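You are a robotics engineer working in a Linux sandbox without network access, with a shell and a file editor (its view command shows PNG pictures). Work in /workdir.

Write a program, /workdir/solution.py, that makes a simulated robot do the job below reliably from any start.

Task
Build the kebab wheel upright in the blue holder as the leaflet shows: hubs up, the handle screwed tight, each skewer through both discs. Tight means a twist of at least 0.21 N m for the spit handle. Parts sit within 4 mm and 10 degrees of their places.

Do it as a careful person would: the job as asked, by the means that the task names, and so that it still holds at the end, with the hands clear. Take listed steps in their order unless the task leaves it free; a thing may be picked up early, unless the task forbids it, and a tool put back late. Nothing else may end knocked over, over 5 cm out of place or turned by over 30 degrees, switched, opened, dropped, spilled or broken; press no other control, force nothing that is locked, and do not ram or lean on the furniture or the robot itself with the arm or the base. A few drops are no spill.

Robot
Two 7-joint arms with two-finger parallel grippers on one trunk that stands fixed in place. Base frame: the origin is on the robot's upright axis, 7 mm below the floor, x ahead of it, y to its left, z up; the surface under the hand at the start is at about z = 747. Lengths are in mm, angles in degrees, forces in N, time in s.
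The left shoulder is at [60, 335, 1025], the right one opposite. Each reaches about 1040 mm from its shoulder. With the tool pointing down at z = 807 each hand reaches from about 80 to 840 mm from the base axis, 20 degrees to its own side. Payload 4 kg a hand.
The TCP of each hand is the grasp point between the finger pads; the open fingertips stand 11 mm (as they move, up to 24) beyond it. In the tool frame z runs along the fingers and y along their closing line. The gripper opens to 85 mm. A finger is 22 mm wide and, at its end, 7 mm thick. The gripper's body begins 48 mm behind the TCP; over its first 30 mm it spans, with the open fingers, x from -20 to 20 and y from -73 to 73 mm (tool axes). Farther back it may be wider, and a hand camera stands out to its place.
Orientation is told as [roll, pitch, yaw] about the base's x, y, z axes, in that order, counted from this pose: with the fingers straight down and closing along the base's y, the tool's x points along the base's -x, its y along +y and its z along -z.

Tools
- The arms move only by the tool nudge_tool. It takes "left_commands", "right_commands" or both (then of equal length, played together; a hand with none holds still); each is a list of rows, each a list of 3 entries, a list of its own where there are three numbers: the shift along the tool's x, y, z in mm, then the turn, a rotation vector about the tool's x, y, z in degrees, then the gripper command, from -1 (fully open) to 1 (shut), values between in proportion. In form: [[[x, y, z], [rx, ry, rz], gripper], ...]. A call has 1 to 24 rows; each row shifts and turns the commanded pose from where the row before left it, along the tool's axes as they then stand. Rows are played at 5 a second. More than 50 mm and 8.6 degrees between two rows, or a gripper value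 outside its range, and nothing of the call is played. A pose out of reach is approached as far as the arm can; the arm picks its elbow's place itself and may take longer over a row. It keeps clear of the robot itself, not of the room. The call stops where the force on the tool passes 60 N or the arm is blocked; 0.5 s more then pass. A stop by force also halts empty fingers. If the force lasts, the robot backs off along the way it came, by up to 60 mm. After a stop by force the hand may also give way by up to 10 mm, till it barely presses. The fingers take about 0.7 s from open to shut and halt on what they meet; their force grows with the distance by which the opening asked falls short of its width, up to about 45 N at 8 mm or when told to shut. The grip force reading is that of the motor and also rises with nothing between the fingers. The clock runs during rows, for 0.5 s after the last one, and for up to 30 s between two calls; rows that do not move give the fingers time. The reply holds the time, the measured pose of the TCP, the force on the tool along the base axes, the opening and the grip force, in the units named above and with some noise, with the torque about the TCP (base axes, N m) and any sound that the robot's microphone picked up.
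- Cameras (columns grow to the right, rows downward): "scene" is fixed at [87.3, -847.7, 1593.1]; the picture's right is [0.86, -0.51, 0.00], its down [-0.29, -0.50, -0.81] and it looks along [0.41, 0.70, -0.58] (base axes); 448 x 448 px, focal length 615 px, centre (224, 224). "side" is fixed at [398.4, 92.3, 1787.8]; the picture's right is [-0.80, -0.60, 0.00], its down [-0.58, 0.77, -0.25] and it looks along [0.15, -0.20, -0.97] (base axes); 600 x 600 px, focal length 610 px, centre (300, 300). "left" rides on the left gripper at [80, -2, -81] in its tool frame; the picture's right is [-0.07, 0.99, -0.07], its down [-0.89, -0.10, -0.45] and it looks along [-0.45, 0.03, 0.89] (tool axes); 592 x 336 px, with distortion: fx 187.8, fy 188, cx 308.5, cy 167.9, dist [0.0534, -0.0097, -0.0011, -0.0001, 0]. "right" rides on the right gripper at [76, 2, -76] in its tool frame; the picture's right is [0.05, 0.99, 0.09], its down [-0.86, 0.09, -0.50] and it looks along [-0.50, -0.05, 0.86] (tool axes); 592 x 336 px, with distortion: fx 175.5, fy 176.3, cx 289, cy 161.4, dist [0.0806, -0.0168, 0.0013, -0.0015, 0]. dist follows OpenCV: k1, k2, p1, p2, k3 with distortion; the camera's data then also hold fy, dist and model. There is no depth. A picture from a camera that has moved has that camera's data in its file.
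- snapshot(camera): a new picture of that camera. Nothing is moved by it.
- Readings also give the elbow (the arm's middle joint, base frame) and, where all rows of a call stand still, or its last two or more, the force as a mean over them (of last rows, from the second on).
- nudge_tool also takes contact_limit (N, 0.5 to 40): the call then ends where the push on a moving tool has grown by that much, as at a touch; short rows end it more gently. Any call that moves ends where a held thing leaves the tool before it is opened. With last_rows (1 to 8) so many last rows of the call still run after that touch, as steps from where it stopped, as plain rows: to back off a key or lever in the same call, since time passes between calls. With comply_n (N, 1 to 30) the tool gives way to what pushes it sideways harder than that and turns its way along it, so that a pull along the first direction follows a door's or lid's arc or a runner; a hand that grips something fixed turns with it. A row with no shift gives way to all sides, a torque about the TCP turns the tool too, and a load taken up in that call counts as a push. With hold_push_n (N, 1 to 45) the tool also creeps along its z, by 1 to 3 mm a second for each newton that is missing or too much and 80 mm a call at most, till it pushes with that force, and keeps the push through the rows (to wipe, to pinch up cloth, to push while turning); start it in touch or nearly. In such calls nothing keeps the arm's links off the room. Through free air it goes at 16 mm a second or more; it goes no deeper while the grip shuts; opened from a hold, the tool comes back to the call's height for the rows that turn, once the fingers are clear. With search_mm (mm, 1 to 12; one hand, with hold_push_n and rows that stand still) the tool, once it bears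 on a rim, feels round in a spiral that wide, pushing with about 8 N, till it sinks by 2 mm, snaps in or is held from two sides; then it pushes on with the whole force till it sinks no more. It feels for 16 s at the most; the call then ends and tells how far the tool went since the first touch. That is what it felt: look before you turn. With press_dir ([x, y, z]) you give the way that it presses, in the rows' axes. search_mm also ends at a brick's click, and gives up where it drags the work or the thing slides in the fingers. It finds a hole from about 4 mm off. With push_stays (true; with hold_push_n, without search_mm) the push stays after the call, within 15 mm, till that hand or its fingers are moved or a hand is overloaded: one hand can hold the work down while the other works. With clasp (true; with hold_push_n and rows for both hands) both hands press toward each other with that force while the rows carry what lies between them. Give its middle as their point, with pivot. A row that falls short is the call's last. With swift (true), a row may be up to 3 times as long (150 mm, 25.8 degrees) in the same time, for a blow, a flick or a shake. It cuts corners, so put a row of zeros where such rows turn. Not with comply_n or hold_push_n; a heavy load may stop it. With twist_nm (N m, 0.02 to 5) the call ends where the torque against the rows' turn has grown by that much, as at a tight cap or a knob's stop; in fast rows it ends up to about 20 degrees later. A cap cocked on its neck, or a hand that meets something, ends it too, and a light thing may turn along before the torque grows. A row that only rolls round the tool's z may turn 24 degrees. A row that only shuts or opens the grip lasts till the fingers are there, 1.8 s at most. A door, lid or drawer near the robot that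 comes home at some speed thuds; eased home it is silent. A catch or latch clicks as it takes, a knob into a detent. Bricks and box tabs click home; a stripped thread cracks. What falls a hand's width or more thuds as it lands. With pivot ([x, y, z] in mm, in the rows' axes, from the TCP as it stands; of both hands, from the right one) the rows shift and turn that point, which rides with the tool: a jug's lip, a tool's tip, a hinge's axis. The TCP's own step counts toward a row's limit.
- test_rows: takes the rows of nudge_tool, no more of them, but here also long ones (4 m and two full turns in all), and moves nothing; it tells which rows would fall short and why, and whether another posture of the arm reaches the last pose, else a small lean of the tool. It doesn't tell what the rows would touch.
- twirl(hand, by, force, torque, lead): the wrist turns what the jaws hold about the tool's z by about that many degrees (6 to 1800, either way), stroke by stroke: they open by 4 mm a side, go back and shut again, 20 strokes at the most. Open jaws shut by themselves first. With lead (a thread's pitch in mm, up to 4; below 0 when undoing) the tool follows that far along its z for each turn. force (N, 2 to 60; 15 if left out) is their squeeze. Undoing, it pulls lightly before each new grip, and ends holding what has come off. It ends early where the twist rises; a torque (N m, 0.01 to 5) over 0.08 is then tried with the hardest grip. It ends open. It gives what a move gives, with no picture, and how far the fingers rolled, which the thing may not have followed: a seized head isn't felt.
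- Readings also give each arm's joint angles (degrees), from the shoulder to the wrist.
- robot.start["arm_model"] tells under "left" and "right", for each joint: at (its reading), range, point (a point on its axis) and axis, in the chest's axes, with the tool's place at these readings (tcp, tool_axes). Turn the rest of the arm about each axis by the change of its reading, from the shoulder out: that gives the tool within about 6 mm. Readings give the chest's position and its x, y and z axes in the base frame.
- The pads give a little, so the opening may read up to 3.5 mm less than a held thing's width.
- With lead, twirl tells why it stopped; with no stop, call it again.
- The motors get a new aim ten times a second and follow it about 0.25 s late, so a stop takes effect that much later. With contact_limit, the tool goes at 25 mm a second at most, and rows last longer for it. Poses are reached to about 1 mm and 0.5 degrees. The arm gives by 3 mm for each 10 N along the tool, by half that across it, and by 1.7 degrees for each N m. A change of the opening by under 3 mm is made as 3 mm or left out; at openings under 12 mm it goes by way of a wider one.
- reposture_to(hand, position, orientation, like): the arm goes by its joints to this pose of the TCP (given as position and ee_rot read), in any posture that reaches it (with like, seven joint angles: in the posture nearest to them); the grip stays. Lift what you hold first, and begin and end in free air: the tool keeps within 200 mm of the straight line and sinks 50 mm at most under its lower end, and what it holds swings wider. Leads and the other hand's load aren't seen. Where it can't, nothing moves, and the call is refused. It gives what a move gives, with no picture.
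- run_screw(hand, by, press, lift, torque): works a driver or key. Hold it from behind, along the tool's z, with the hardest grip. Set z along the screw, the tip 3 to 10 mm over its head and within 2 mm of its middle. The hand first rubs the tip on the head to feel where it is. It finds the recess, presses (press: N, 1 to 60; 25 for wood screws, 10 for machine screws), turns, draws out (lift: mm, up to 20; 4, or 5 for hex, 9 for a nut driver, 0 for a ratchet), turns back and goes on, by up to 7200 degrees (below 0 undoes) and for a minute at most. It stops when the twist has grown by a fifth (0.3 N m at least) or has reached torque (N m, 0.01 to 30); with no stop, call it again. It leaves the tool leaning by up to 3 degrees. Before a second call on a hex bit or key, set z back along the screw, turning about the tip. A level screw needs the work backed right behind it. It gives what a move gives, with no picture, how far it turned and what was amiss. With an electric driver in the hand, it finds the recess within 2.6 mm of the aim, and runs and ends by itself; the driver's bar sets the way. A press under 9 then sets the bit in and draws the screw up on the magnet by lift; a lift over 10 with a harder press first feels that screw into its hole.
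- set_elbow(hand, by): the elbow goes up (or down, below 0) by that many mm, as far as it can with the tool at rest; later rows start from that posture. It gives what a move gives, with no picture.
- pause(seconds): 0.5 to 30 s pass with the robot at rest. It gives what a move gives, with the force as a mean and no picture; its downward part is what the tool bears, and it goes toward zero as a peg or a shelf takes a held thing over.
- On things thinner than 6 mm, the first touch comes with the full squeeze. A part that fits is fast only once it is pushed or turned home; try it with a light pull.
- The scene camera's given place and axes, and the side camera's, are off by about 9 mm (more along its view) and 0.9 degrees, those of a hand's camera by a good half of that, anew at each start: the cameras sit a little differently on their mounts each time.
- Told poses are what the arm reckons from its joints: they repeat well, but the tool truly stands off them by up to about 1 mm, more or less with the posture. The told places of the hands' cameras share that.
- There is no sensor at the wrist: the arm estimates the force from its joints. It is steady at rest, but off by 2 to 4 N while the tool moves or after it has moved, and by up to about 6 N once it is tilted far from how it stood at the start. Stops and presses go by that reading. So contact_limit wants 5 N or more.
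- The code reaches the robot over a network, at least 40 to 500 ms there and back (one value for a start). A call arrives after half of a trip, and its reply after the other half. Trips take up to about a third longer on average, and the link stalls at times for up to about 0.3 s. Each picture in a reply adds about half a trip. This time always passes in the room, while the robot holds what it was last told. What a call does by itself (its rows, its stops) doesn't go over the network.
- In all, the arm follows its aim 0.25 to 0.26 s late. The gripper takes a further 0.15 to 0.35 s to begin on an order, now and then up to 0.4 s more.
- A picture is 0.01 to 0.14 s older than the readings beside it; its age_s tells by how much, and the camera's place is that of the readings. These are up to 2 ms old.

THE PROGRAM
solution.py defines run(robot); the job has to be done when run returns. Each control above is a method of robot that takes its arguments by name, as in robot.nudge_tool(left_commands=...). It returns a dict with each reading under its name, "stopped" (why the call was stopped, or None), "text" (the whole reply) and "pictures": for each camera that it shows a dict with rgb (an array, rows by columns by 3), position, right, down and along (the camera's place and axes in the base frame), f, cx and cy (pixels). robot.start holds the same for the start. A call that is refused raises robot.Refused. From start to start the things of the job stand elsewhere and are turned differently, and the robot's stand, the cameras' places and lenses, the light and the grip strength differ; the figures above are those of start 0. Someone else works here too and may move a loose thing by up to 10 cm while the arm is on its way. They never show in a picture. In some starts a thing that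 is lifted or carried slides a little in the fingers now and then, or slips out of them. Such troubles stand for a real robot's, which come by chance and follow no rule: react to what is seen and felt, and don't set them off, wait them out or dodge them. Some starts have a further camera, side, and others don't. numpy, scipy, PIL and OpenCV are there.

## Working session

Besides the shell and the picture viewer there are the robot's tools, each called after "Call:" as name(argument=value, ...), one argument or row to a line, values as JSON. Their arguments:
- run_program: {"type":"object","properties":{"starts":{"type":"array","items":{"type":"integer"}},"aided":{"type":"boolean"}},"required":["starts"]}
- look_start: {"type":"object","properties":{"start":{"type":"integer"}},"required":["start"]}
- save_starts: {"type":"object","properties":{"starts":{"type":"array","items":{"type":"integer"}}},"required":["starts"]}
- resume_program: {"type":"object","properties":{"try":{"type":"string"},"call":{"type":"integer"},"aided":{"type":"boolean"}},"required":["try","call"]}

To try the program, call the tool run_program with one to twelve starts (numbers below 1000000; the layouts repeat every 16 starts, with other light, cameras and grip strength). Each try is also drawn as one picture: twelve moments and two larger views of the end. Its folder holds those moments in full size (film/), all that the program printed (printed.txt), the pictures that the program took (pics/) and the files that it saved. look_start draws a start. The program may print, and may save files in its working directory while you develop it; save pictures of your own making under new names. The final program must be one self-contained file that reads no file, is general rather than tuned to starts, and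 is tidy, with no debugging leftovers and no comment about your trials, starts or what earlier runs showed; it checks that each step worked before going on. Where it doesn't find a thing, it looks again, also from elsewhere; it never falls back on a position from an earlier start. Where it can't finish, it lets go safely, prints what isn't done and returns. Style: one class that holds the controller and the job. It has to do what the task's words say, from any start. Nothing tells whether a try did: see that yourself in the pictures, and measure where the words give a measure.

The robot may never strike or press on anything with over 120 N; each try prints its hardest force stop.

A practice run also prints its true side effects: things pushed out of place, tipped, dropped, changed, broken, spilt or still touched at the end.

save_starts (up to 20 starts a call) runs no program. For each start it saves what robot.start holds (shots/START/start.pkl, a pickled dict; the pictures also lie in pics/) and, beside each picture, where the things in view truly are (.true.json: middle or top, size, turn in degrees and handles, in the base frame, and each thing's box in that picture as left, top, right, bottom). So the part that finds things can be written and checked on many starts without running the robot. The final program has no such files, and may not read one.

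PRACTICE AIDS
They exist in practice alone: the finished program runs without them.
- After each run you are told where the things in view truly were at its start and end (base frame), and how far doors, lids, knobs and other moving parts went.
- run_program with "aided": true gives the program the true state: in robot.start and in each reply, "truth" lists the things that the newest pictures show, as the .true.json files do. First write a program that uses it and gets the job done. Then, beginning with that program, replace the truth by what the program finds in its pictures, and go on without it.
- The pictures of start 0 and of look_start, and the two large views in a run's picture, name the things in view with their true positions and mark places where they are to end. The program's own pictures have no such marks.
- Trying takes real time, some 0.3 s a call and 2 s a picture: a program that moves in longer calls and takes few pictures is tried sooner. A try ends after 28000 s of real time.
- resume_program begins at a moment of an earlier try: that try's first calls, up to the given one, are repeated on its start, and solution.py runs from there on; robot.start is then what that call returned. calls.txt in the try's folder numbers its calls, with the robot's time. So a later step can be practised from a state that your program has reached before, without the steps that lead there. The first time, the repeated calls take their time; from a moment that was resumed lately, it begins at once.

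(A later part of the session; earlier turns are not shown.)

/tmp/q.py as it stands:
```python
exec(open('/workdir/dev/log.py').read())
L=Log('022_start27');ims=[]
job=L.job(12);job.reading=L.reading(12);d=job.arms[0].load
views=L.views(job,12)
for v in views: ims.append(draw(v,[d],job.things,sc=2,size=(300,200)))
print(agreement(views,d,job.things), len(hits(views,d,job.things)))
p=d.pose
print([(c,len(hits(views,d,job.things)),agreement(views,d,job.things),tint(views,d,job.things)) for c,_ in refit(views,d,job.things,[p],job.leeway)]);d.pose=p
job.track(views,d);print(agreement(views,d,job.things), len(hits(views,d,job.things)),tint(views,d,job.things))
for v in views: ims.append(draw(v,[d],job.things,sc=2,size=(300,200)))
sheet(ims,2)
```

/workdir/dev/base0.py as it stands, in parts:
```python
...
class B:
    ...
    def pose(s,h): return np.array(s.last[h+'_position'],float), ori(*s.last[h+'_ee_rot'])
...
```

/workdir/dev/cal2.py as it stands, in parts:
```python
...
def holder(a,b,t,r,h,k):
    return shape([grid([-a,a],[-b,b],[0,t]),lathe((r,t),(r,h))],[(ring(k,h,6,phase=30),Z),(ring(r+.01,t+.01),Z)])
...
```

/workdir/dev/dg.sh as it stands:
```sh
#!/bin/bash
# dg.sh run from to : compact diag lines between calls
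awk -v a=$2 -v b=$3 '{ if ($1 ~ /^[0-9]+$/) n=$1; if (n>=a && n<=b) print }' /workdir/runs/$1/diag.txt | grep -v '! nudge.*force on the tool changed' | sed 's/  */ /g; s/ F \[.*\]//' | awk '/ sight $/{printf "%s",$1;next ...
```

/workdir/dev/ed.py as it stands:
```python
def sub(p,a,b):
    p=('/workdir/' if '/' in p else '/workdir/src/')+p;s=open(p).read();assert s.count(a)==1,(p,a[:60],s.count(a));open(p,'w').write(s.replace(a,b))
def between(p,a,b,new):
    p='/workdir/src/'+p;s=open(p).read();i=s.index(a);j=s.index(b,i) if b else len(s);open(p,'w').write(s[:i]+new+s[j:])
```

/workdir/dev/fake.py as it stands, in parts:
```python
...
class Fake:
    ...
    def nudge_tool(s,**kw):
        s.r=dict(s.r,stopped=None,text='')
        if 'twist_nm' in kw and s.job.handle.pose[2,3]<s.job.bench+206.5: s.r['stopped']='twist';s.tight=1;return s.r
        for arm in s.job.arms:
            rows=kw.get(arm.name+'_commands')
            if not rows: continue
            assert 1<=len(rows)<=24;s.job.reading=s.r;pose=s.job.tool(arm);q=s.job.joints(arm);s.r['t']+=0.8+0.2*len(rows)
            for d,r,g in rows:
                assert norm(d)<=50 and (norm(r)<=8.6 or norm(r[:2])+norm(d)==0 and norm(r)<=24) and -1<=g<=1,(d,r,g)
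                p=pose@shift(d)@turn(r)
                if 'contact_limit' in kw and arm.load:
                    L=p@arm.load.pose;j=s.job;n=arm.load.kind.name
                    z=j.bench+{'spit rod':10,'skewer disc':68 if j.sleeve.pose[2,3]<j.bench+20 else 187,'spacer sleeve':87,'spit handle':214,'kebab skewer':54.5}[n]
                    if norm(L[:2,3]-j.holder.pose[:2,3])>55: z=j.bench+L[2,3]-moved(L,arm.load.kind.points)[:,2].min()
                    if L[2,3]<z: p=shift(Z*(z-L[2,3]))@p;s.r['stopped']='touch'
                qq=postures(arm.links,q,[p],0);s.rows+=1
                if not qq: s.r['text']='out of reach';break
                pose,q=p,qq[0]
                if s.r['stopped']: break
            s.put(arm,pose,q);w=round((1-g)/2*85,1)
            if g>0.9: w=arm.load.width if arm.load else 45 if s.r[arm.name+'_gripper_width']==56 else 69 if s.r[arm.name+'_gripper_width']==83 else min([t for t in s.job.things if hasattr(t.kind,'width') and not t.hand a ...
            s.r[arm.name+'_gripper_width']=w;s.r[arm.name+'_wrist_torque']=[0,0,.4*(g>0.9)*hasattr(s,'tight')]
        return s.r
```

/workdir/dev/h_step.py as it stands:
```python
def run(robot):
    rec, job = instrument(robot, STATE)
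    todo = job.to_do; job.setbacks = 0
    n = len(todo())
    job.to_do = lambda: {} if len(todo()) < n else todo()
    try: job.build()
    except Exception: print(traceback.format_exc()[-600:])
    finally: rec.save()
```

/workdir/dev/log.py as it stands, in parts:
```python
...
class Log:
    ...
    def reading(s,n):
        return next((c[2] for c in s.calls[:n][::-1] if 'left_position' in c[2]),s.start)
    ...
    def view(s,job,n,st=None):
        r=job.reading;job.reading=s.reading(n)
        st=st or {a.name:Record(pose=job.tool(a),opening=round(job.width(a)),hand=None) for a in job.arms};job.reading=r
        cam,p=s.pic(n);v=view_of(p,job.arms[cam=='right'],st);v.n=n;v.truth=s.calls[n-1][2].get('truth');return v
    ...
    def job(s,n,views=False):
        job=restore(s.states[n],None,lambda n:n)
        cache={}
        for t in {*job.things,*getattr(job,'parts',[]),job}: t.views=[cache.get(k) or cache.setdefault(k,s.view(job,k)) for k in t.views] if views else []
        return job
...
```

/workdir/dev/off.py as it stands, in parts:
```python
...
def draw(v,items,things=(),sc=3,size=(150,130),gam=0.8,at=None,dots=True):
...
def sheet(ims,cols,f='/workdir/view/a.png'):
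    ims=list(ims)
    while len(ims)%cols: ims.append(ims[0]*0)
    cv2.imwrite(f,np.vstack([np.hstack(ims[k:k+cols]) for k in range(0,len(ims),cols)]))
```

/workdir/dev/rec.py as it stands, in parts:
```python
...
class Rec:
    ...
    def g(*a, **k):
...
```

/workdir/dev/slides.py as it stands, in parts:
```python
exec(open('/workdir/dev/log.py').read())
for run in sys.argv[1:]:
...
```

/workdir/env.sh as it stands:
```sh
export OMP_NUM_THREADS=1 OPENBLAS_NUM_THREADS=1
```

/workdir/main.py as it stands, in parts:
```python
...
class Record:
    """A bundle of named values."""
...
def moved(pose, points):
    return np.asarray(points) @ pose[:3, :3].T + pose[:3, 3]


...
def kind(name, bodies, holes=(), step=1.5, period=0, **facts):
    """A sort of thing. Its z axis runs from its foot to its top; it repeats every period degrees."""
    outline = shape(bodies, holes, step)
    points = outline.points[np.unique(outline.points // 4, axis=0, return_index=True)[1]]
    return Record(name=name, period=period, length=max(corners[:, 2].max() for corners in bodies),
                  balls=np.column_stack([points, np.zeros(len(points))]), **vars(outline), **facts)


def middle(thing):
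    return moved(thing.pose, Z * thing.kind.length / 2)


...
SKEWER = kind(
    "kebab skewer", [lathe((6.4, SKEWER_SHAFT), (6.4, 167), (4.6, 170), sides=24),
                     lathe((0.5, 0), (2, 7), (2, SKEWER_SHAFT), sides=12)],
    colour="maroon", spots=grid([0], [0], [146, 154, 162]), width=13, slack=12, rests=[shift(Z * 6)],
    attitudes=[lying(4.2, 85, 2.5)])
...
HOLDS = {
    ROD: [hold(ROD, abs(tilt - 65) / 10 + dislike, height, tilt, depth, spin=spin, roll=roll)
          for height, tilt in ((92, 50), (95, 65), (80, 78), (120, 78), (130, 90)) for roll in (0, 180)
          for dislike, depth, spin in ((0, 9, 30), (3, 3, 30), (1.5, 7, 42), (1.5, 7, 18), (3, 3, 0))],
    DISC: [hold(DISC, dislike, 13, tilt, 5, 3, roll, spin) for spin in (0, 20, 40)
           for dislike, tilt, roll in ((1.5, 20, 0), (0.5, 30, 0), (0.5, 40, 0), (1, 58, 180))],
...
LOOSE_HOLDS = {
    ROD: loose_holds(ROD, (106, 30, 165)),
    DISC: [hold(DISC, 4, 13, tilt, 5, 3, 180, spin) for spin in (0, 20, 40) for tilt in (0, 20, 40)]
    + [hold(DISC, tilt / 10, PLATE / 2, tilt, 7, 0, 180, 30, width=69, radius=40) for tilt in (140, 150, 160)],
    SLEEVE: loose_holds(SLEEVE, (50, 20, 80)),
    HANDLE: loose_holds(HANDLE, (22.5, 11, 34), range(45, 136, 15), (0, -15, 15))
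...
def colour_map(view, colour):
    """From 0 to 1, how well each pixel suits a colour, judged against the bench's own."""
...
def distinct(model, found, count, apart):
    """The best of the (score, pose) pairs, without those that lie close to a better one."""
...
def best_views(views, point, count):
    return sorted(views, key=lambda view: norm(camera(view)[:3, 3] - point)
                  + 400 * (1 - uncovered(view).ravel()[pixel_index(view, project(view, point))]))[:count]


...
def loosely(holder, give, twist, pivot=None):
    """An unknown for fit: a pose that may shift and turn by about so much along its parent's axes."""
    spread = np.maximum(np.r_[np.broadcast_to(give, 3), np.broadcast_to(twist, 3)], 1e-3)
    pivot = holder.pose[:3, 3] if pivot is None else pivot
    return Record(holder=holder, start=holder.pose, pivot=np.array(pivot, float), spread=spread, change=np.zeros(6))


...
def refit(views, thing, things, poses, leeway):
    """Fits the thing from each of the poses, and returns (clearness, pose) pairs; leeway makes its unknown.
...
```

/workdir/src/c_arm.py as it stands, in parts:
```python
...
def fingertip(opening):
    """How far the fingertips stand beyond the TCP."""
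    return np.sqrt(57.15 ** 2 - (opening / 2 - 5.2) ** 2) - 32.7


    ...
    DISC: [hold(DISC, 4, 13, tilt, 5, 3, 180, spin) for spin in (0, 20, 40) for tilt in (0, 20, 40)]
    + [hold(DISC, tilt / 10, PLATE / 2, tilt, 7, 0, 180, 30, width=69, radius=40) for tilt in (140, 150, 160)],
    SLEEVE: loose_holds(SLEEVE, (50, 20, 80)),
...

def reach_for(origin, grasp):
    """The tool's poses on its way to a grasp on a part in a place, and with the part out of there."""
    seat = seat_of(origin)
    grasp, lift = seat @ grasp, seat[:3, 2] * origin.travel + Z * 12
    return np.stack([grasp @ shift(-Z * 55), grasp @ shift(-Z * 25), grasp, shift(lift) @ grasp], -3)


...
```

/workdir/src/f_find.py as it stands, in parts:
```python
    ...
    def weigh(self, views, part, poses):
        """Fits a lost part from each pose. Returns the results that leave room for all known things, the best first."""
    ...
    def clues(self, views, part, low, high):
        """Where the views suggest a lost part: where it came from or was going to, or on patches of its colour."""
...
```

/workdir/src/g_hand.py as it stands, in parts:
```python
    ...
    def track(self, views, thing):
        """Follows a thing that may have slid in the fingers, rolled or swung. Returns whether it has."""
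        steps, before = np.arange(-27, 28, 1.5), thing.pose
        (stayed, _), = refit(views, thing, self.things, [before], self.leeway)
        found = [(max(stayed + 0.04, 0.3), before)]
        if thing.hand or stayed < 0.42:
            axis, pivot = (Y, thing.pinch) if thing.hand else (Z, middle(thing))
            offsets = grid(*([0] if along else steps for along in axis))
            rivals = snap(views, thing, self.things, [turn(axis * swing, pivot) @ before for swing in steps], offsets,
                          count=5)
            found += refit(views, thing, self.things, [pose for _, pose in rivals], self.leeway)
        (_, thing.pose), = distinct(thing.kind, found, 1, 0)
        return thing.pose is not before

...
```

View /workdir/view/a.png

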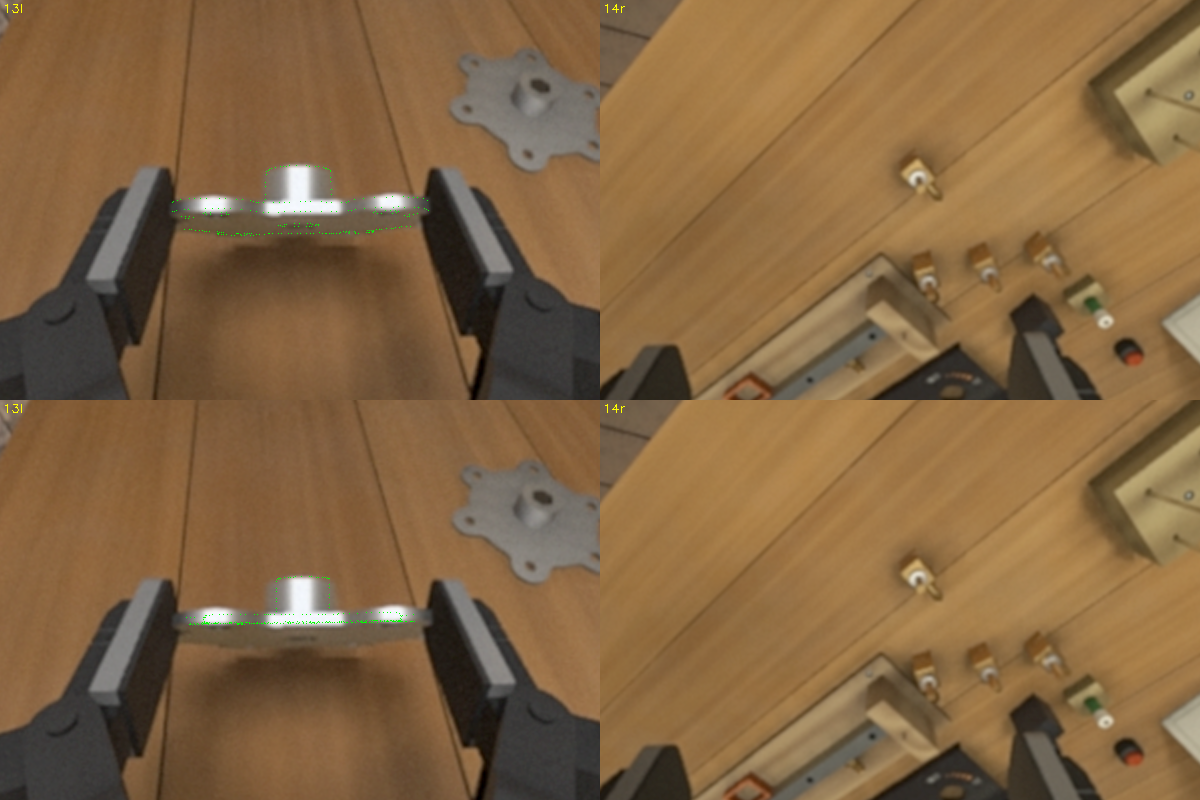

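```bash
cd /workdir; . ./env.sh; cat > /tmp/e.py <<'E'
exec(open('/workdir/dev/ed.py').read())
sub('c_arm.py','width=69, radius=40','width=71, radius=40')
sub('c_arm.py','''def reach_for(''','''def pinched(part, pose):
    """Whether a held part would be between the pads in this pose."""
    x, y, z = moved(pose, part.kind.points).T
    return ((abs(x) < 12) & (abs(y) > part.width / 2 - 3) & (z < fingertip(part.width))).any()


def reach_for(''')
sub('g_hand.py','''            found += refit(views, thing, self.things, [pose for _, pose in rivals], self.leeway)
''','''            rivals = refit(views, thing, self.things, [pose for _, pose in rivals], self.leeway)
            found += [(clearness, pose) for clearness, pose in rivals if not thing.hand or pinched(thing, pose)]
''')
E
python3 /tmp/e.py; sed -i "s/else 69 if s.r\[arm.name+'_gripper_width'\]==83/else 71 if s.r[arm.name+'_gripper_width']==85/" dev/fake.py; python3 dev/state.py 021_start2 281; ./build.sh dev/h_state.py dev/h_step.py; python3 /tmp/q.py
```

```text
0.25855959151327107 210
[(np.float64(0.3101540703110844), 210, np.float64(0.33622862960228816), np.float64(0.5261696047253079))]
0.39176384982945356 225 0.8888888888888888
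```

Call:
resume_program(
  try="021_start2",
  call=281,
  aided=true,
)

```text
start 2: the program ran to its end; ended at 1069 s after 82 calls; force stops 0; side effects: kb disc was dropped, not set down; kb disc was dropped, not set down; picture: runs/023_start2/film.png
truly, at the start (base frame, mm): spit rod middle [814.0, -134.0, 768.0], turned -4.0 degrees; skewer disc middle [554.0, 80.0, 753.0], turned -164.0 degrees; skewer disc middle [687.0, 265.0, 753.0], turned -51.0 degrees; spacer sleeve middle [830.0, 36.0, 801.0], turned -94.0 degrees; kebab skewer middle [633.0, -166.0, 834.0], turned -93.0 degrees; kebab skewer middle [683.0, -169.0, 834.0], turned -93.0 degrees; kebab skewer middle [631.0, -211.0, 834.0], turned -93.0 degrees; kebab skewer middle [680.0, -214.0, 834.0], turned -93.0 degrees; kebab skewer middle [628.0, -258.0, 834.0], turned -93.0 degrees; kebab skewer middle [678.0, -261.0, 834.0], turned -94.0 degrees; spit handle middle [586.0, -105.0, 757.0], turned 166.0 degrees; gas valve middle [626.0, -394.0, 775.0], turned -65.0 degrees
truly, at the end (base frame, mm): spit rod middle [681.0, -20.0, 859.0], turned 26.0 degrees; skewer disc middle [681.0, -20.0, 821.0], turned -36.0 degrees; skewer disc middle [681.0, -20.0, 940.0], turned 87.0 degrees; spacer sleeve middle [681.0, -20.0, 880.0], turned -115.0 degrees; kebab skewer middle [633.0, -166.0, 834.0], turned -93.0 degrees; kebab skewer middle [683.0, -169.0, 834.0], turned -93.0 degrees; kebab skewer middle [631.0, -211.0, 834.0], turned -93.0 degrees; kebab skewer middle [680.0, -214.0, 834.0], turned -93.0 degrees; kebab skewer middle [628.0, -258.0, 834.0], turned -93.0 degrees; kebab skewer middle [678.0, -261.0, 834.0], turned -94.0 degrees; spit handle middle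 [586.0, -105.0, 757.0], turned 166.0 degrees; gas valve middle [626.0, -394.0, 775.0], turned -65.0 degrees; gas valve middle [621.0, -516.0, 775.0], turned -102.0 degrees; gas valve middle [702.0, -518.0, 775.0], turned -103.0 degrees; gas valve middle [749.0, -392.0, 775.0], turned -41.0 degrees; igniter module middle [757.0, -481.0, 780.0], turned -97.0 degrees
Setback: the skewer disc is not seen in its place
Not done: make sure that the handle is tight
real s 228 cpu 56 MB 251
```

```bash
cd /workdir; . ./env.sh; dev/dg.sh 023_start2 0 90 150 | grep -v "^ 0.[01]\|approach$\|TROUBLE"
```

```text
 1 856 > install skewer disc
 1 856 > shift_aside skewer disc
 3 866 approach 25.81 right [-94. 135. 65.] az 164 tilt 40 cam 165 w 85.0 phi 140
 4 866 measure 0.55 disc [-14. 114.6 8.9] tilt 179.8 yaw -12.1
 9 877 take 72.6 41.8
 9 877 > put
 11 885 > insert
13 0.49 disc* [-120.7 190.5 76.8] tilt 70.2 yaw 3.3 ERR [0.3 0.3 0.4] ttilt 70 tyaw 4
16 0.50 disc* [-120.5 190.6 58.9] tilt 70.3 yaw 2.8 ERR [0.5 0.4 0.5] ttilt 70 tyaw 4
 20 897 lower -0.04 right [-121. 160. 90.] az -90 tilt 70 cam 90 w 72.6
24 0.06 disc [-121. 190.6 52. ] tilt 70.0 yaw -26.6 ERR [ 1. 43.4 43.6] ttilt 0 tyaw -27
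 27 914 > refind skewer disc
 47 958 weigh 
 0.66 disc [-121.8 147.5 10.2] tilt 0.2 yaw -26.7 ERR [0.2 0.3 1.9] ttilt 0 tyaw -27 
 0.41 disc [ 0.1 0. 61.3] tilt 179.8 yaw -2.6 ERR [ 0.1 0.9 -15. ] ttilt 0 tyaw -3 
 47 958 > confirm skewer disc
 48 991 watch left [-175. 194. 99.] az -128 tilt 8 cam -143 w 85.0
 51 1000 watch left [-68. 152. 96.] az -27 tilt 17 cam -29 w 85.0
 53 1004 weigh 
 0.66 disc [-121.6 147.2 8.9] tilt 0.2 yaw -26.7 ERR [0.4 0.1 0.5] ttilt 0 tyaw -27
 53 1004 > install skewer disc
 56 1017 approach 4.55 left [-117. 181. 78.] az 79 tilt 30 cam 80 w 38.0 phi 30
 57 1017 measure 0.63 disc [-122.2 147.3 8.5] tilt 0.2 yaw -26.6 ERR [-0.2 0.2 0.1] ttilt 0 tyaw -27
 62 1026 take 25.5 41.7
 62 1026 > put
 64 1035 watch right [-122. -90. 290.] az 163 tilt 51 cam -179 w 84.7
 64 1035 > insert
66 0.47 disc* [ 1. 1.2 256. ] tilt 0.2 yaw 0.4 ERR [0. 1. 0.6] ttilt 0 tyaw 0 
 0.70 sleeve [ -1.2 0.1 136.4] tilt 0.0 yaw 0.1 ERR [-1.2 0.9 1. ] ttilt 0 tyaw 0
70 0.47 disc* [ -1.4 -0.3 237.8] tilt 0.3 yaw 0.4 ERR [-0.4 0.5 0.4] ttilt 0 tyaw 0 
 0.71 sleeve [ -1.2 -0.1 135.9] tilt 0.1 yaw 0.1 ERR [-1.2 0.8 0.6] ttilt 0 tyaw 0
 74 1050 lower 0.12 left [ -2. 5. 218.] az 107 tilt 30 cam 107 w 25.5
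78 0.76 sleeve [ -0.7 -0.1 135.9] tilt 0.2 yaw 0.1 ERR [-0.7 0.7 0.6] ttilt 0 tyaw 0 
 0.52 disc [ -0.2 -0.1 196.1] tilt 0.1 yaw 0.5 ERR [-0.2 0.7 0.7] ttilt 0 tyaw 0
 78 1054 > stand_back
```

```bash
cd /workdir; . ./env.sh; cat > /tmp/e.py <<'E'
exec(open('/workdir/dev/ed.py').read())
between('f_find.py','    def weigh(','    def clues(','''    def weigh(self, views, part, poses):
        """Fits a lost part from each pose. Returns the best results that are neither in the bench nor on a twin."""
        heart = part.kind.spots.mean(0)
        twins = [moved(thing.pose, heart) for thing in self.things if thing.kind is part.kind]
        found = refit(views, part, self.things, poses, lambda part: loosely(part, 3, 5, middle(part)))
        return distinct(part.kind, [(clearness, pose) for clearness, pose in found
                                    if moved(pose, part.kind.points)[:, 2].min() > self.bench - 8
                                    and all(norm(moved(pose, heart) - twin) > 10 for twin in twins)], 3, 30)

''')
E
python3 /tmp/e.py; cat > dev/h_x.py <<'E'
PLAN = {'spit rod': 1, 'spacer sleeve': 2}
STOP = lambda job: job.sleeve.place
E
./build.sh dev/h_x.py dev/h_chaos.py; cat > dev/ch.sh <<'E'
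for r in /workdir/runs/$1_*; do echo == $(basename $r); awk '/CHAOS|TROUBLE/{if($1!=n)print; n=$1} /> confirm/{c=1} c&&/weigh/{getline; print; c=0}' $r/diag.txt | grep -v "slipped out" | sed 's/  */ /g; s/ yaw [-0-9.]*//; s/tyaw.*//; /CHAOS/s/ERR.*//' | cut -c1-120; done
E
chmod +x dev/ch.sh
```

```text
(no output)
```

Call:
run_program(
  starts=[1,3,6,8,13,15],
  aided=true,
)

```text
start 1: the program ran to its end; ended at 759 s after 257 calls; force stops 0; side effects: none; picture: runs/024_start1/film.png
truly, at the start (base frame, mm): spit rod middle [676.0, 0.0, 765.0], turned 0.0 degrees; skewer disc middle [424.0, 251.0, 750.0], turned -144.0 degrees; skewer disc middle [571.0, 256.0, 750.0], turned 65.0 degrees; spacer sleeve middle [680.0, 171.0, 799.0], turned -90.0 degrees; kebab skewer middle [497.0, -44.0, 832.0], turned -90.0 degrees; kebab skewer middle [547.0, -44.0, 832.0], turned -90.0 degrees; kebab skewer middle [497.0, -89.0, 832.0], turned -90.0 degrees; kebab skewer middle [547.0, -89.0, 832.0], turned -90.0 degrees; kebab skewer middle [498.0, -136.0, 832.0], turned -90.0 degrees; kebab skewer middle [548.0, -136.0, 832.0], turned -90.0 degrees; spit handle middle [465.0, 126.0, 755.0], turned 73.0 degrees; gas valve middle [510.0, -259.0, 773.0], turned -88.0 degrees; gas valve middle [531.0, -322.0, 773.0], turned -121.0 degrees; gas valve middle [505.0, -399.0, 773.0], turned -127.0 degrees
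truly, at the end (base frame, mm): spit rod middle [536.0, 105.0, 857.0], turned 150.0 degrees; skewer disc middle [424.0, 251.0, 750.0], turned -144.0 degrees; skewer disc middle [535.0, 105.0, 819.0], turned 90.0 degrees; spacer sleeve middle [598.0, 146.0, 752.0], turned -22.0 degrees; kebab skewer middle [497.0, -44.0, 832.0], turned -90.0 degrees; kebab skewer middle [547.0, -44.0, 832.0], turned -90.0 degrees; kebab skewer middle [497.0, -89.0, 832.0], turned -90.0 degrees; kebab skewer middle [547.0, -89.0, 832.0], turned -90.0 degrees; kebab skewer middle [498.0, -136.0, 832.0], turned -90.0 degrees; kebab skewer middle [548.0, -136.0, 832.0], turned -90.0 degrees; spit handle middle [399.0, 99.0, 755.0], turned 180.0 degrees; gas valve middle [505.0, -399.0, 773.0], turned -127.0 degrees; gas valve middle [531.0, -322.0, 773.0], turned -121.0 degrees; gas valve middle [575.0, -387.0, 773.0], turned -75.0 degrees; gas valve middle [510.0, -259.0, 773.0], turned -88.0 degrees; igniter module middle [662.0, -370.0, 778.0], turned -49.0 degrees
Setback: the spit handle is no longer where it was
Setback: the spit rod slipped out of the fingers
Setback: the spacer sleeve slipped out of the fingers
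Setback: no hand can take the spacer sleeve
Setback: no hand can take the spacer sleeve
Setback: no hand can take the spacer sleeve
Setback: no hand can take the spacer sleeve
Setback: no hand can take the spacer sleeve
Setback: no hand can take the spacer sleeve
Setback: no hand can take the spacer sleeve
Setback: no hand can take the spacer sleeve
Not done: put on the sleeve; put on the upper disc; put on the handle; screw the handle tight; thread 6 of the skewers; check the wheel; make sure that the handle is tight
real s 892 cpu 209 MB 450

start 3: the program ran to its end; ended at 1735 s after 474 calls; force stops 0; side effects: none; picture: runs/024_start3/film.png
truly, at the start (base frame, mm): spit rod middle [706.0, -78.0, 760.0], turned 0.0 degrees; skewer disc middle [337.0, 136.0, 745.0], turned 156.0 degrees; skewer disc middle [698.0, 233.0, 745.0], turned -97.0 degrees; spacer sleeve middle [711.0, 93.0, 794.0], turned -90.0 degrees; kebab skewer middle [527.0, -121.0, 827.0], turned -90.0 degrees; kebab skewer middle [577.0, -121.0, 827.0], turned -90.0 degrees; kebab skewer middle [527.0, -166.0, 827.0], turned -90.0 degrees; kebab skewer middle [577.0, -166.0, 827.0], turned -90.0 degrees; kebab skewer middle [528.0, -213.0, 827.0], turned -90.0 degrees; kebab skewer middle [578.0, -213.0, 827.0], turned -90.0 degrees; spit handle middle [647.0, -280.0, 750.0], turned 75.0 degrees; gas valve middle [462.0, -356.0, 768.0], turned -125.0 degrees; gas valve middle [641.0, -359.0, 768.0], turned -115.0 degrees; gas valve middle [599.0, -450.0, 768.0], turned -92.0 degrees; gas valve middle [490.0, -477.0, 768.0], turned -45.0 degrees; igniter cell middle [711.0, -352.0, 765.0], turned -90.0 degrees
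truly, at the end (base frame, mm): spit rod middle [566.0, 28.0, 852.0], turned 33.0 degrees; skewer disc middle [337.0, 136.0, 745.0], turned 156.0 degrees; skewer disc middle [566.0, 28.0, 813.0], turned -144.0 degrees; spacer sleeve middle [636.0, 117.0, 747.0], turned -108.0 degrees; kebab skewer middle [527.0, -121.0, 827.0], turned -90.0 degrees; kebab skewer middle [577.0, -121.0, 827.0], turned -90.0 degrees; kebab skewer middle [527.0, -166.0, 827.0], turned -90.0 degrees; kebab skewer middle [577.0, -166.0, 827.0], turned -90.0 degrees; kebab skewer middle [528.0, -213.0, 827.0], turned -90.0 degrees; kebab skewer middle [578.0, -213.0, 827.0], turned -90.0 degrees; spit handle middle [519.0, 222.0, 750.0], turned 135.0 degrees; gas valve middle [462.0, -356.0, 768.0], turned -125.0 degrees; gas valve middle [490.0, -477.0, 768.0], turned -45.0 degrees; gas valve middle [599.0, -450.0, 768.0], turned -92.0 degrees; gas valve middle [641.0, -359.0, 768.0], turned -115.0 degrees; igniter module middle [686.0, -432.0, 773.0], turned -66.0 degrees
Setback: the spit rod slipped out of the fingers
Setback: the spacer sleeve slipped out of the fingers
Setback: the spacer sleeve slipped out of the fingers
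Setback: the left hand fell short of its way
Setback: the right hand fell short of its way
Setback: the right hand fell short of its way
Setback: the right hand fell short of its way
Setback: the right hand fell short of its way
Setback: the right hand fell short of its way
Setback: the right hand fell short of its way
Not done: put on the sleeve; put on the upper disc; put on the handle; screw the handle tight; thread 6 of the skewers; check the wheel; make sure that the handle is tight
real s 1778 cpu 443 MB 922

start 6: the program ran to its end; ended at 824 s after 272 calls; force stops 0; side effects: none; picture: runs/024_start6/film.png
truly, at the start (base frame, mm): spit rod middle [692.0, -202.0, 771.0], turned -4.0 degrees; skewer disc middle [436.0, -131.0, 756.0], turned 75.0 degrees; skewer disc middle [503.0, 129.0, 756.0], turned -138.0 degrees; spacer sleeve middle [709.0, -32.0, 804.0], turned -94.0 degrees; kebab skewer middle [510.0, -232.0, 837.0], turned -94.0 degrees; kebab skewer middle [560.0, -236.0, 837.0], turned -94.0 degrees; kebab skewer middle [508.0, -277.0, 837.0], turned -94.0 degrees; kebab skewer middle [557.0, -281.0, 837.0], turned -94.0 degrees; kebab skewer middle [504.0, -324.0, 837.0], turned -94.0 degrees; kebab skewer middle [554.0, -328.0, 837.0], turned -94.0 degrees; spit handle middle [602.0, -161.0, 760.0], turned -99.0 degrees; gas valve middle [457.0, -472.0, 778.0], turned -113.0 degrees; gas valve middle [582.0, -459.0, 778.0], turned -85.0 degrees; gas valve middle [543.0, -541.0, 778.0], turned -100.0 degrees; igniter cell middle [678.0, -475.0, 776.0], turned -94.0 degrees; gas valve middle [589.0, -589.0, 778.0], turned -93.0 degrees
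truly, at the end (base frame, mm): spit rod middle [560.0, -87.0, 862.0], turned 146.0 degrees; skewer disc middle [559.0, -87.0, 824.0], turned 86.0 degrees; skewer disc middle [503.0, 129.0, 756.0], turned -138.0 degrees; spacer sleeve middle [560.0, -87.0, 883.0], turned -58.0 degrees; kebab skewer middle [510.0, -232.0, 837.0], turned -94.0 degrees; kebab skewer middle [560.0, -236.0, 837.0], turned -94.0 degrees; kebab skewer middle [508.0, -277.0, 837.0], turned -94.0 degrees; kebab skewer middle [557.0, -281.0, 837.0], turned -94.0 degrees; kebab skewer middle [504.0, -324.0, 837.0], turned -94.0 degrees; kebab skewer middle [554.0, -328.0, 837.0], turned -94.0 degrees; spit handle middle [518.0, 301.0, 760.0], turned 180.0 degrees; gas valve middle [457.0, -472.0, 778.0], turned -113.0 degrees; gas valve middle [582.0, -459.0, 778.0], turned -85.0 degrees; gas valve middle [543.0, -541.0, 778.0], turned -100.0 degrees; igniter cell middle [678.0, -475.0, 776.0], turned -94.0 degrees; gas valve middle [589.0, -589.0, 778.0], turned -93.0 degrees
Setback: the spit rod slipped out of the fingers
Setback: the spacer sleeve slipped out of the fingers
Setback: the spacer sleeve slipped out of the fingers
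Not done: make sure that the handle is tight
real s 908 cpu 195 MB 466

start 8: the program ran to its end; ended at 771 s after 272 calls; force stops 0; side effects: none; picture: runs/024_start8/film.png
truly, at the start (base frame, mm): spit rod middle [697.0, -23.0, 771.0], turned 0.0 degrees; skewer disc middle [393.0, 64.0, 756.0], turned 22.0 degrees; skewer disc middle [471.0, 268.0, 756.0], turned 179.0 degrees; spacer sleeve middle [703.0, 148.0, 805.0], turned -90.0 degrees; kebab skewer middle [517.0, -65.0, 838.0], turned -90.0 degrees; kebab skewer middle [567.0, -65.0, 838.0], turned -90.0 degrees; kebab skewer middle [518.0, -110.0, 838.0], turned -90.0 degrees; kebab skewer middle [568.0, -110.0, 838.0], turned -90.0 degrees; kebab skewer middle [517.0, -157.0, 838.0], turned -90.0 degrees; kebab skewer middle [567.0, -157.0, 838.0], turned -90.0 degrees; spit handle middle [623.0, 46.0, 761.0], turned -59.0 degrees; gas valve middle [480.0, -283.0, 779.0], turned -120.0 degrees; gas valve middle [565.0, -326.0, 779.0], turned -101.0 degrees; gas valve middle [482.0, -411.0, 779.0], turned -96.0 degrees; gas valve middle [568.0, -417.0, 779.0], turned -109.0 degrees; igniter cell middle [700.0, -297.0, 776.0], turned -90.0 degrees
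truly, at the end (base frame, mm): spit rod middle [558.0, 84.0, 863.0], turned 31.0 degrees; skewer disc middle [558.0, 84.0, 824.0], turned 34.0 degrees; skewer disc middle [471.0, 268.0, 756.0], turned 179.0 degrees; spacer sleeve middle [557.0, 84.0, 884.0], turned 129.0 degrees; kebab skewer middle [517.0, -65.0, 838.0], turned -90.0 degrees; kebab skewer middle [567.0, -65.0, 838.0], turned -90.0 degrees; kebab skewer middle [518.0, -110.0, 838.0], turned -90.0 degrees; kebab skewer middle [568.0, -110.0, 838.0], turned -90.0 degrees; kebab skewer middle [517.0, -157.0, 838.0], turned -90.0 degrees; kebab skewer middle [567.0, -157.0, 838.0], turned -90.0 degrees; spit handle middle [603.0, 219.0, 761.0], turned 0.0 degrees; gas valve middle [482.0, -411.0, 779.0], turned -96.0 degrees; gas valve middle [480.0, -283.0, 779.0], turned -120.0 degrees; gas valve middle [565.0, -326.0, 779.0], turned -101.0 degrees; gas valve middle [568.0, -417.0, 779.0], turned -109.0 degrees; igniter module middle [688.0, -352.0, 784.0], turned -96.0 degrees
Setback: the spit rod slipped out of the fingers
Setback: the spacer sleeve slipped out of the fingers
Setback: the spacer sleeve slipped out of the fingers
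Not done: make sure that the handle is tight
real s 903 cpu 197 MB 450

start 13: the program ran to its end; ended at 851 s after 293 calls; force stops 0; side effects: none; picture: runs/024_start13/film.png
truly, at the start (base frame, mm): spit rod middle [770.0, -70.0, 771.0], turned 5.0 degrees; skewer disc middle [504.0, 160.0, 756.0], turned 180.0 degrees; skewer disc middle [736.0, 361.0, 756.0], turned -27.0 degrees; spacer sleeve middle [761.0, 100.0, 805.0], turned -85.0 degrees; kebab skewer middle [594.0, -128.0, 838.0], turned -85.0 degrees; kebab skewer middle [644.0, -124.0, 838.0], turned -85.0 degrees; kebab skewer middle [599.0, -173.0, 838.0], turned -85.0 degrees; kebab skewer middle [648.0, -169.0, 838.0], turned -85.0 degrees; kebab skewer middle [603.0, -220.0, 838.0], turned -85.0 degrees; kebab skewer middle [652.0, -216.0, 838.0], turned -85.0 degrees; spit handle middle [508.0, 44.0, 761.0], turned 16.0 degrees; gas valve middle [551.0, -384.0, 779.0], turned -97.0 degrees
truly, at the end (base frame, mm): spit rod middle [622.0, 24.0, 863.0], turned -25.0 degrees; skewer disc middle [621.0, 24.0, 824.0], turned -146.0 degrees; skewer disc middle [736.0, 361.0, 756.0], turned -27.0 degrees; spacer sleeve middle [621.0, 23.0, 884.0], turned 47.0 degrees; kebab skewer middle [594.0, -128.0, 838.0], turned -85.0 degrees; kebab skewer middle [644.0, -124.0, 838.0], turned -85.0 degrees; kebab skewer middle [599.0, -173.0, 838.0], turned -85.0 degrees; kebab skewer middle [648.0, -169.0, 838.0], turned -85.0 degrees; kebab skewer middle [603.0, -220.0, 838.0], turned -85.0 degrees; kebab skewer middle [652.0, -216.0, 838.0], turned -85.0 degrees; spit handle middle [508.0, 44.0, 761.0], turned 16.0 degrees; gas valve middle [551.0, -384.0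, 779.0], turned -97.0 degrees; gas valve middle [644.0, -449.0, 779.0], turned -69.0 degrees; gas valve middle [730.0, -361.0, 779.0], turned -99.0 degrees; gas valve middle [721.0, -463.0, 779.0], turned -85.0 degrees; igniter cell middle [797.0, -343.0, 776.0], turned -85.0 degrees
Setback: the spit rod slipped out of the fingers
Setback: the spacer sleeve slipped out of the fingers
Setback: the spacer sleeve slipped out of the fingers
Setback: the spacer sleeve is no longer where it was
Not done: make sure that the handle is tight
real s 986 cpu 229 MB 487

start 15: the program ran to its end; ended at 546 s after 199 calls; force stops 0; side effects: none; picture: runs/024_start15/film.png
truly, at the start (base frame, mm): spit rod middle [747.0, -138.0, 769.0], turned -6.0 degrees; skewer disc middle [455.0, 19.0, 754.0], turned 159.0 degrees; skewer disc middle [812.0, 294.0, 754.0], turned -161.0 degrees; spacer sleeve middle [770.0, 31.0, 802.0], turned -96.0 degrees; kebab skewer middle [565.0, -163.0, 836.0], turned -96.0 degrees; kebab skewer middle [614.0, -168.0, 836.0], turned -96.0 degrees; kebab skewer middle [561.0, -208.0, 835.0], turned -96.0 degrees; kebab skewer middle [610.0, -213.0, 835.0], turned -96.0 degrees; kebab skewer middle [556.0, -255.0, 835.0], turned -96.0 degrees; kebab skewer middle [606.0, -260.0, 835.0], turned -96.0 degrees; spit handle middle [724.0, 144.0, 758.0], turned -102.0 degrees; gas valve middle [568.0, -368.0, 776.0], turned -76.0 degrees; gas valve middle [604.0, -433.0, 776.0], turned -85.0 degrees; gas valve middle [481.0, -488.0, 776.0], turned -102.0 degrees; gas valve middle [594.0, -521.0, 776.0], turned -133.0 degrees; igniter module middle [693.0, -451.0, 781.0], turned -49.0 degrees
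truly, at the end (base frame, mm): spit rod middle [619.0, -19.0, 861.0], turned -35.0 degrees; skewer disc middle [619.0, -19.0, 822.0], turned -154.0 degrees; skewer disc middle [812.0, 294.0, 754.0], turned -161.0 degrees; spacer sleeve middle [670.0, 46.0, 755.0], turned 54.0 degrees; kebab skewer middle [565.0, -163.0, 836.0], turned -96.0 degrees; kebab skewer middle [614.0, -168.0, 836.0], turned -96.0 degrees; kebab skewer middle [561.0, -208.0, 835.0], turned -96.0 degrees; kebab skewer middle [610.0, -213.0, 835.0], turned -96.0 degrees; kebab skewer middle [556.0, -255.0, 835.0], turned -96.0 degrees; kebab skewer middle [606.0, -260.0, 835.0], turned -96.0 degrees; spit handle middle [724.0, 144.0, 758.0], turned -102.0 degrees; gas valve middle [568.0, -368.0, 776.0], turned -76.0 degrees; gas valve middle [481.0, -488.0, 776.0], turned -102.0 degrees; gas valve middle [604.0, -433.0, 776.0], turned -85.0 degrees; gas valve middle [594.0, -521.0, 776.0], turned -133.0 degrees; igniter module middle [693.0, -451.0, 781.0], turned -49.0 degrees
Setback: the spit rod slipped out of the fingers
Setback: the spacer sleeve slipped out of the fingers
Setback: no hand can take the spacer sleeve
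Setback: no hand can take the spacer sleeve
Setback: no hand can take the spacer sleeve
Setback: no hand can take the spacer sleeve
Setback: no hand can take the spacer sleeve
Setback: no hand can take the spacer sleeve
Setback: no hand can take the spacer sleeve
Setback: no hand can take the spacer sleeve
Not done: put on the sleeve; put on the upper disc; put on the handle; screw the handle tight; thread 6 of the skewers; check the wheel; make sure that the handle is tight
real s 663 cpu 165 MB 462
```

```bash
cd /workdir; dev/ch.sh 024
```

```text
== 024_start1
 32 116 TROUBLE in find_bore the spit handle is no longer where it was
 0.59 handle [-70.5 21.5 12.4] tilt 90.0 ERR [-0.8 0.5 -0.6] ttilt 90 
 104 320 CHAOS drop 16 of 26 rod* [ 52.5 -45.3 184.8] tilt 53.9 
 0.49 rod [ 8.9 -30.6 14.8] tilt 90.4 ERR [-0.4 -0.6 -0.2] ttilt 90 
 225 644 CHAOS drop 9 of 9 sleeve* [ -0.8 -0.1 295.8] tilt 0.2 
 0.64 sleeve [ -59.4 -182.2 21. ] tilt 90.0 ERR [-122.3 -223.3 10.9] ttilt 90 
 257 759 TROUBLE in shift_aside no hand can take the spacer sleeve
== 024_start13
 39 119 CHAOS drop 3 of 22 rod* [147.5 -93.5 152.1] tilt 89.8 
 0.51 rod [ 114.9 -103.8 18.8] tilt 84.0 ERR [-0.2 -0.2 -0.3] ttilt 84 
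 146 404 CHAOS drop 8 of 9 sleeve* [ 21.4 10.8 279.6] tilt 1.4 
 0.38 sleeve [105.5 125.7 8.9] tilt 89.8 ERR [-1.7 1.9 -3.2] ttilt 90 
 187 529 CHAOS drop 3 of 34 sleeve* [ 99.9 121. 119.9] tilt 93.4 
 0.21 sleeve [114.3 113.2 7.6] tilt 91.1 ERR [-2. 2.4 -4.5] ttilt 90 
 0.58 sleeve [115.1 113.9 8.2] tilt 90.3 ERR [-1.1 3.1 -3.9] ttilt 90 
 232 679 TROUBLE in take the spacer sleeve is no longer where it was
 0.48 sleeve [114.1 113.1 7.6] tilt 88.6 ERR [-2.2 2.4 -4.5] ttilt 90 
== 024_start15
 42 135 CHAOS drop 7 of 23 rod* [ 108.5 -101.4 176.1] tilt 82.1 
 0.43 rod [ 114.2 -116.6 21.6] tilt 81.7 ERR [-0.2 -0.8 1.6] ttilt 82 
 165 417 CHAOS drop 9 of 9 sleeve* [ -2.4 0.2 296.5] tilt 0.9 
 0.35 sleeve [50.1 62.9 9.1] tilt 89.7 ERR [ 0.3 -1.2 -1.8] ttilt 90 
 199 546 TROUBLE in shift_aside no hand can take the spacer sleeve
== 024_start3
 63 185 CHAOS drop 14 of 26 rod* [ 64.7 -57.5 182.2] tilt 64.0 
 0.61 rod [ 48.3 -60.8 10.8] tilt 92.8 ERR [-0.5 -0.2 1.1] ttilt 93 
 168 496 CHAOS drop 10 of 10 sleeve* [ 0.1 -0. 295.7] tilt 0.2 
 0.58 sleeve [ 89.5 -43.3 10.8] tilt 90.5 ERR [-0.1 -0.5 -0.3] ttilt 90 
 212 662 CHAOS drop 11 of 28 sleeve* [ 56.9 92.1 137.4] tilt 86.0 
 0.20 sleeve [185.6 169.5 297.9] tilt 30.8 ERR [116. 80.3 286.8] ttilt 90 
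 0.17 sleeve [ 74.9 272.9 268.9] tilt 159.3 ERR [ 5.2 183.7 257.8] ttilt 90 
 0.13 sleeve [107.7 -74.2 165.3] tilt 40.8 ERR [ 38.1 -163.4 154.2] ttilt 90 
 0.30 sleeve [ -17.5 -140.3 3.7] tilt 91.1 ERR [ -87.1 -229.5 -7.4] ttilt 90 
 0.12 sleeve [ 6. -173.5 132.2] tilt 141.7 ERR [ -63.6 -262.7 121.1] ttilt 90 
 0.23 sleeve [ -56.4 -197.1 128.4] tilt 147.0 ERR [-126. -286.3 117.3] ttilt 90 
 0.01 sleeve [-473.2 -55.1 134.9] tilt 92.5 ERR [-542.9 -144.3 123.8] ttilt 90 
 343 1224 TROUBLE in watch the left hand fell short of its way
 0.20 sleeve [-532.4 -185. 90.6] tilt 108.7 ERR [-602. -274.2 79.5] ttilt 90 
 0.14 sleeve [-525.2 -183.4 102.1] tilt 68.9 ERR [-594.8 -272.6 91. ] ttilt 90 
 376 1348 TROUBLE in watch the right hand fell short of its way
 0.21 sleeve [-632.2 -260.8 30.3] tilt 72.6 ERR [-701.8 -350. 19.2] ttilt 90 
 399 1437 TROUBLE in watch the right hand fell short of its way
 0.20 sleeve [-474.7 -141.1 100.1] tilt 109.5 ERR [-544.3 -230.3 89. ] ttilt 90 
 425 1541 TROUBLE in watch the right hand fell short of its way
 0.18 sleeve [-606.7 -242.3 40.1] tilt 109.7 ERR [-676.4 -331.5 29. ] ttilt 90 
 449 1636 TROUBLE in watch the right hand fell short of its way
 0.22 sleeve [-606.2 -239.5 40.8] tilt 70.0 ERR [-675.8 -328.7 29.7] ttilt 90 
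 473 1731 TROUBLE in watch the right hand fell short of its way
== 024_start6
 69 225 CHAOS drop 9 of 26 rod* [ 95.1 -89.9 177.1] tilt 83.4 
 0.51 rod [ 114.3 -104.2 15.4] tilt 96.8 ERR [-0.4 -0.9 -1.5] ttilt 97 
 170 505 CHAOS drop 9 of 9 sleeve* [ 0.5 1.9 296.1] tilt 0.1 
 0.68 sleeve [ 26. 13.5 120.3] tilt 177.9 ERR [-0.2 -0.3 -0.4] ttilt 2 
 213 656 CHAOS drop 4 of 9 sleeve* [ 27.1 13.6 273.3] tilt 2.2 
 0.68 sleeve [ 30.3 14.7 119.9] tilt 178.0 ERR [ 0.2 -0.1 -0.7] ttilt 2 
== 024_start8
 65 174 CHAOS drop 9 of 26 rod* [100.9 -82.9 179.5] tilt 83.9 
 0.55 rod [ 47.1 -67.5 10.4] tilt 92.5 ERR [ 0.3 0.9 -0.2] ttilt 92 
 170 466 CHAOS drop 10 of 10 sleeve* [ 0. 1. 298.2] tilt 0.2 
 0.55 sleeve [154.1 -53.6 16.3] tilt 90.0 ERR [-0.2 0.1 0.3] ttilt 90 
 213 611 CHAOS drop 20 of 34 sleeve* [-94.6 6.9 290. ] tilt 79.0 
 0.47 sleeve [-119.7 -7.7 11.2] tilt 89.2 ERR [-0. -0. 0.2] ttilt 90 
```

```bash
cd /workdir; . ./env.sh; cat > /tmp/q.py <<'E'
exec(open('/workdir/dev/log.py').read())
L=Log('024_start15');job=L.job(199);job.reading=L.reading(199);job.setbacks=0;part=job.sleeve
ways = HOLDS[part.kind] + LOOSE_HOLDS[part.kind]
grasps = job.grasps(part, part.pose, {(arm, way): way.dislike for arm in job.arms for way in ways})
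print(len(grasps),[(g.arm.name,round(g.cost),ways.index(g.way)) for g in grasps[:20]])
print([(t.kind.name,(middle(t)-job.holder.pose[:3,3]).round()) for t in job.things if t.kind is not SKEWER and norm(middle(t)-middle(part))<200])
L=Log('024_start3');job=L.job(212)
ns=[n for n in L.shots if n>212][:8];views=[L.view(job,n) for n in ns]
at=np.array([636,117,747.]);ims=[]
for v in best_views(views,at,4):
    ims.append(draw(v,[],sc=2,size=(130,110),at=at,gam=1))
for v in best_views(views,at,4):
    w=Record(**vars(v));w.rgb=(colour_map(v,'brass').reshape(336,592,1).repeat(3,2)*255).astype(np.uint8)
    ims.append(draw(w,[],sc=2,size=(130,110),at=at,gam=1))
sheet(ims,4)
E
python3 /tmp/q.py
```

```text
0 []
[('holder', array([ 0., -0., 23.])), ('skewer disc', array([ 0., -0., 77.])), ('spit handle', array([105., 163.,  14.])), ('sleeve peg', array([150.,  50.,  26.])), ('rod rest', array([ 128., -120.,   13.])), ('spit rod', array([  0.,  -0., 116.])), ('spacer sleeve', array([50., 63.,  9.]))]Traceback (most recent call last):
  File "/tmp/q.py", line 7, in <module>
    L=Log('024_start3');job=L.job(212)
                            ~~~~~^^^^^
  File "<string>", line 22, in job
KeyError: 212
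```

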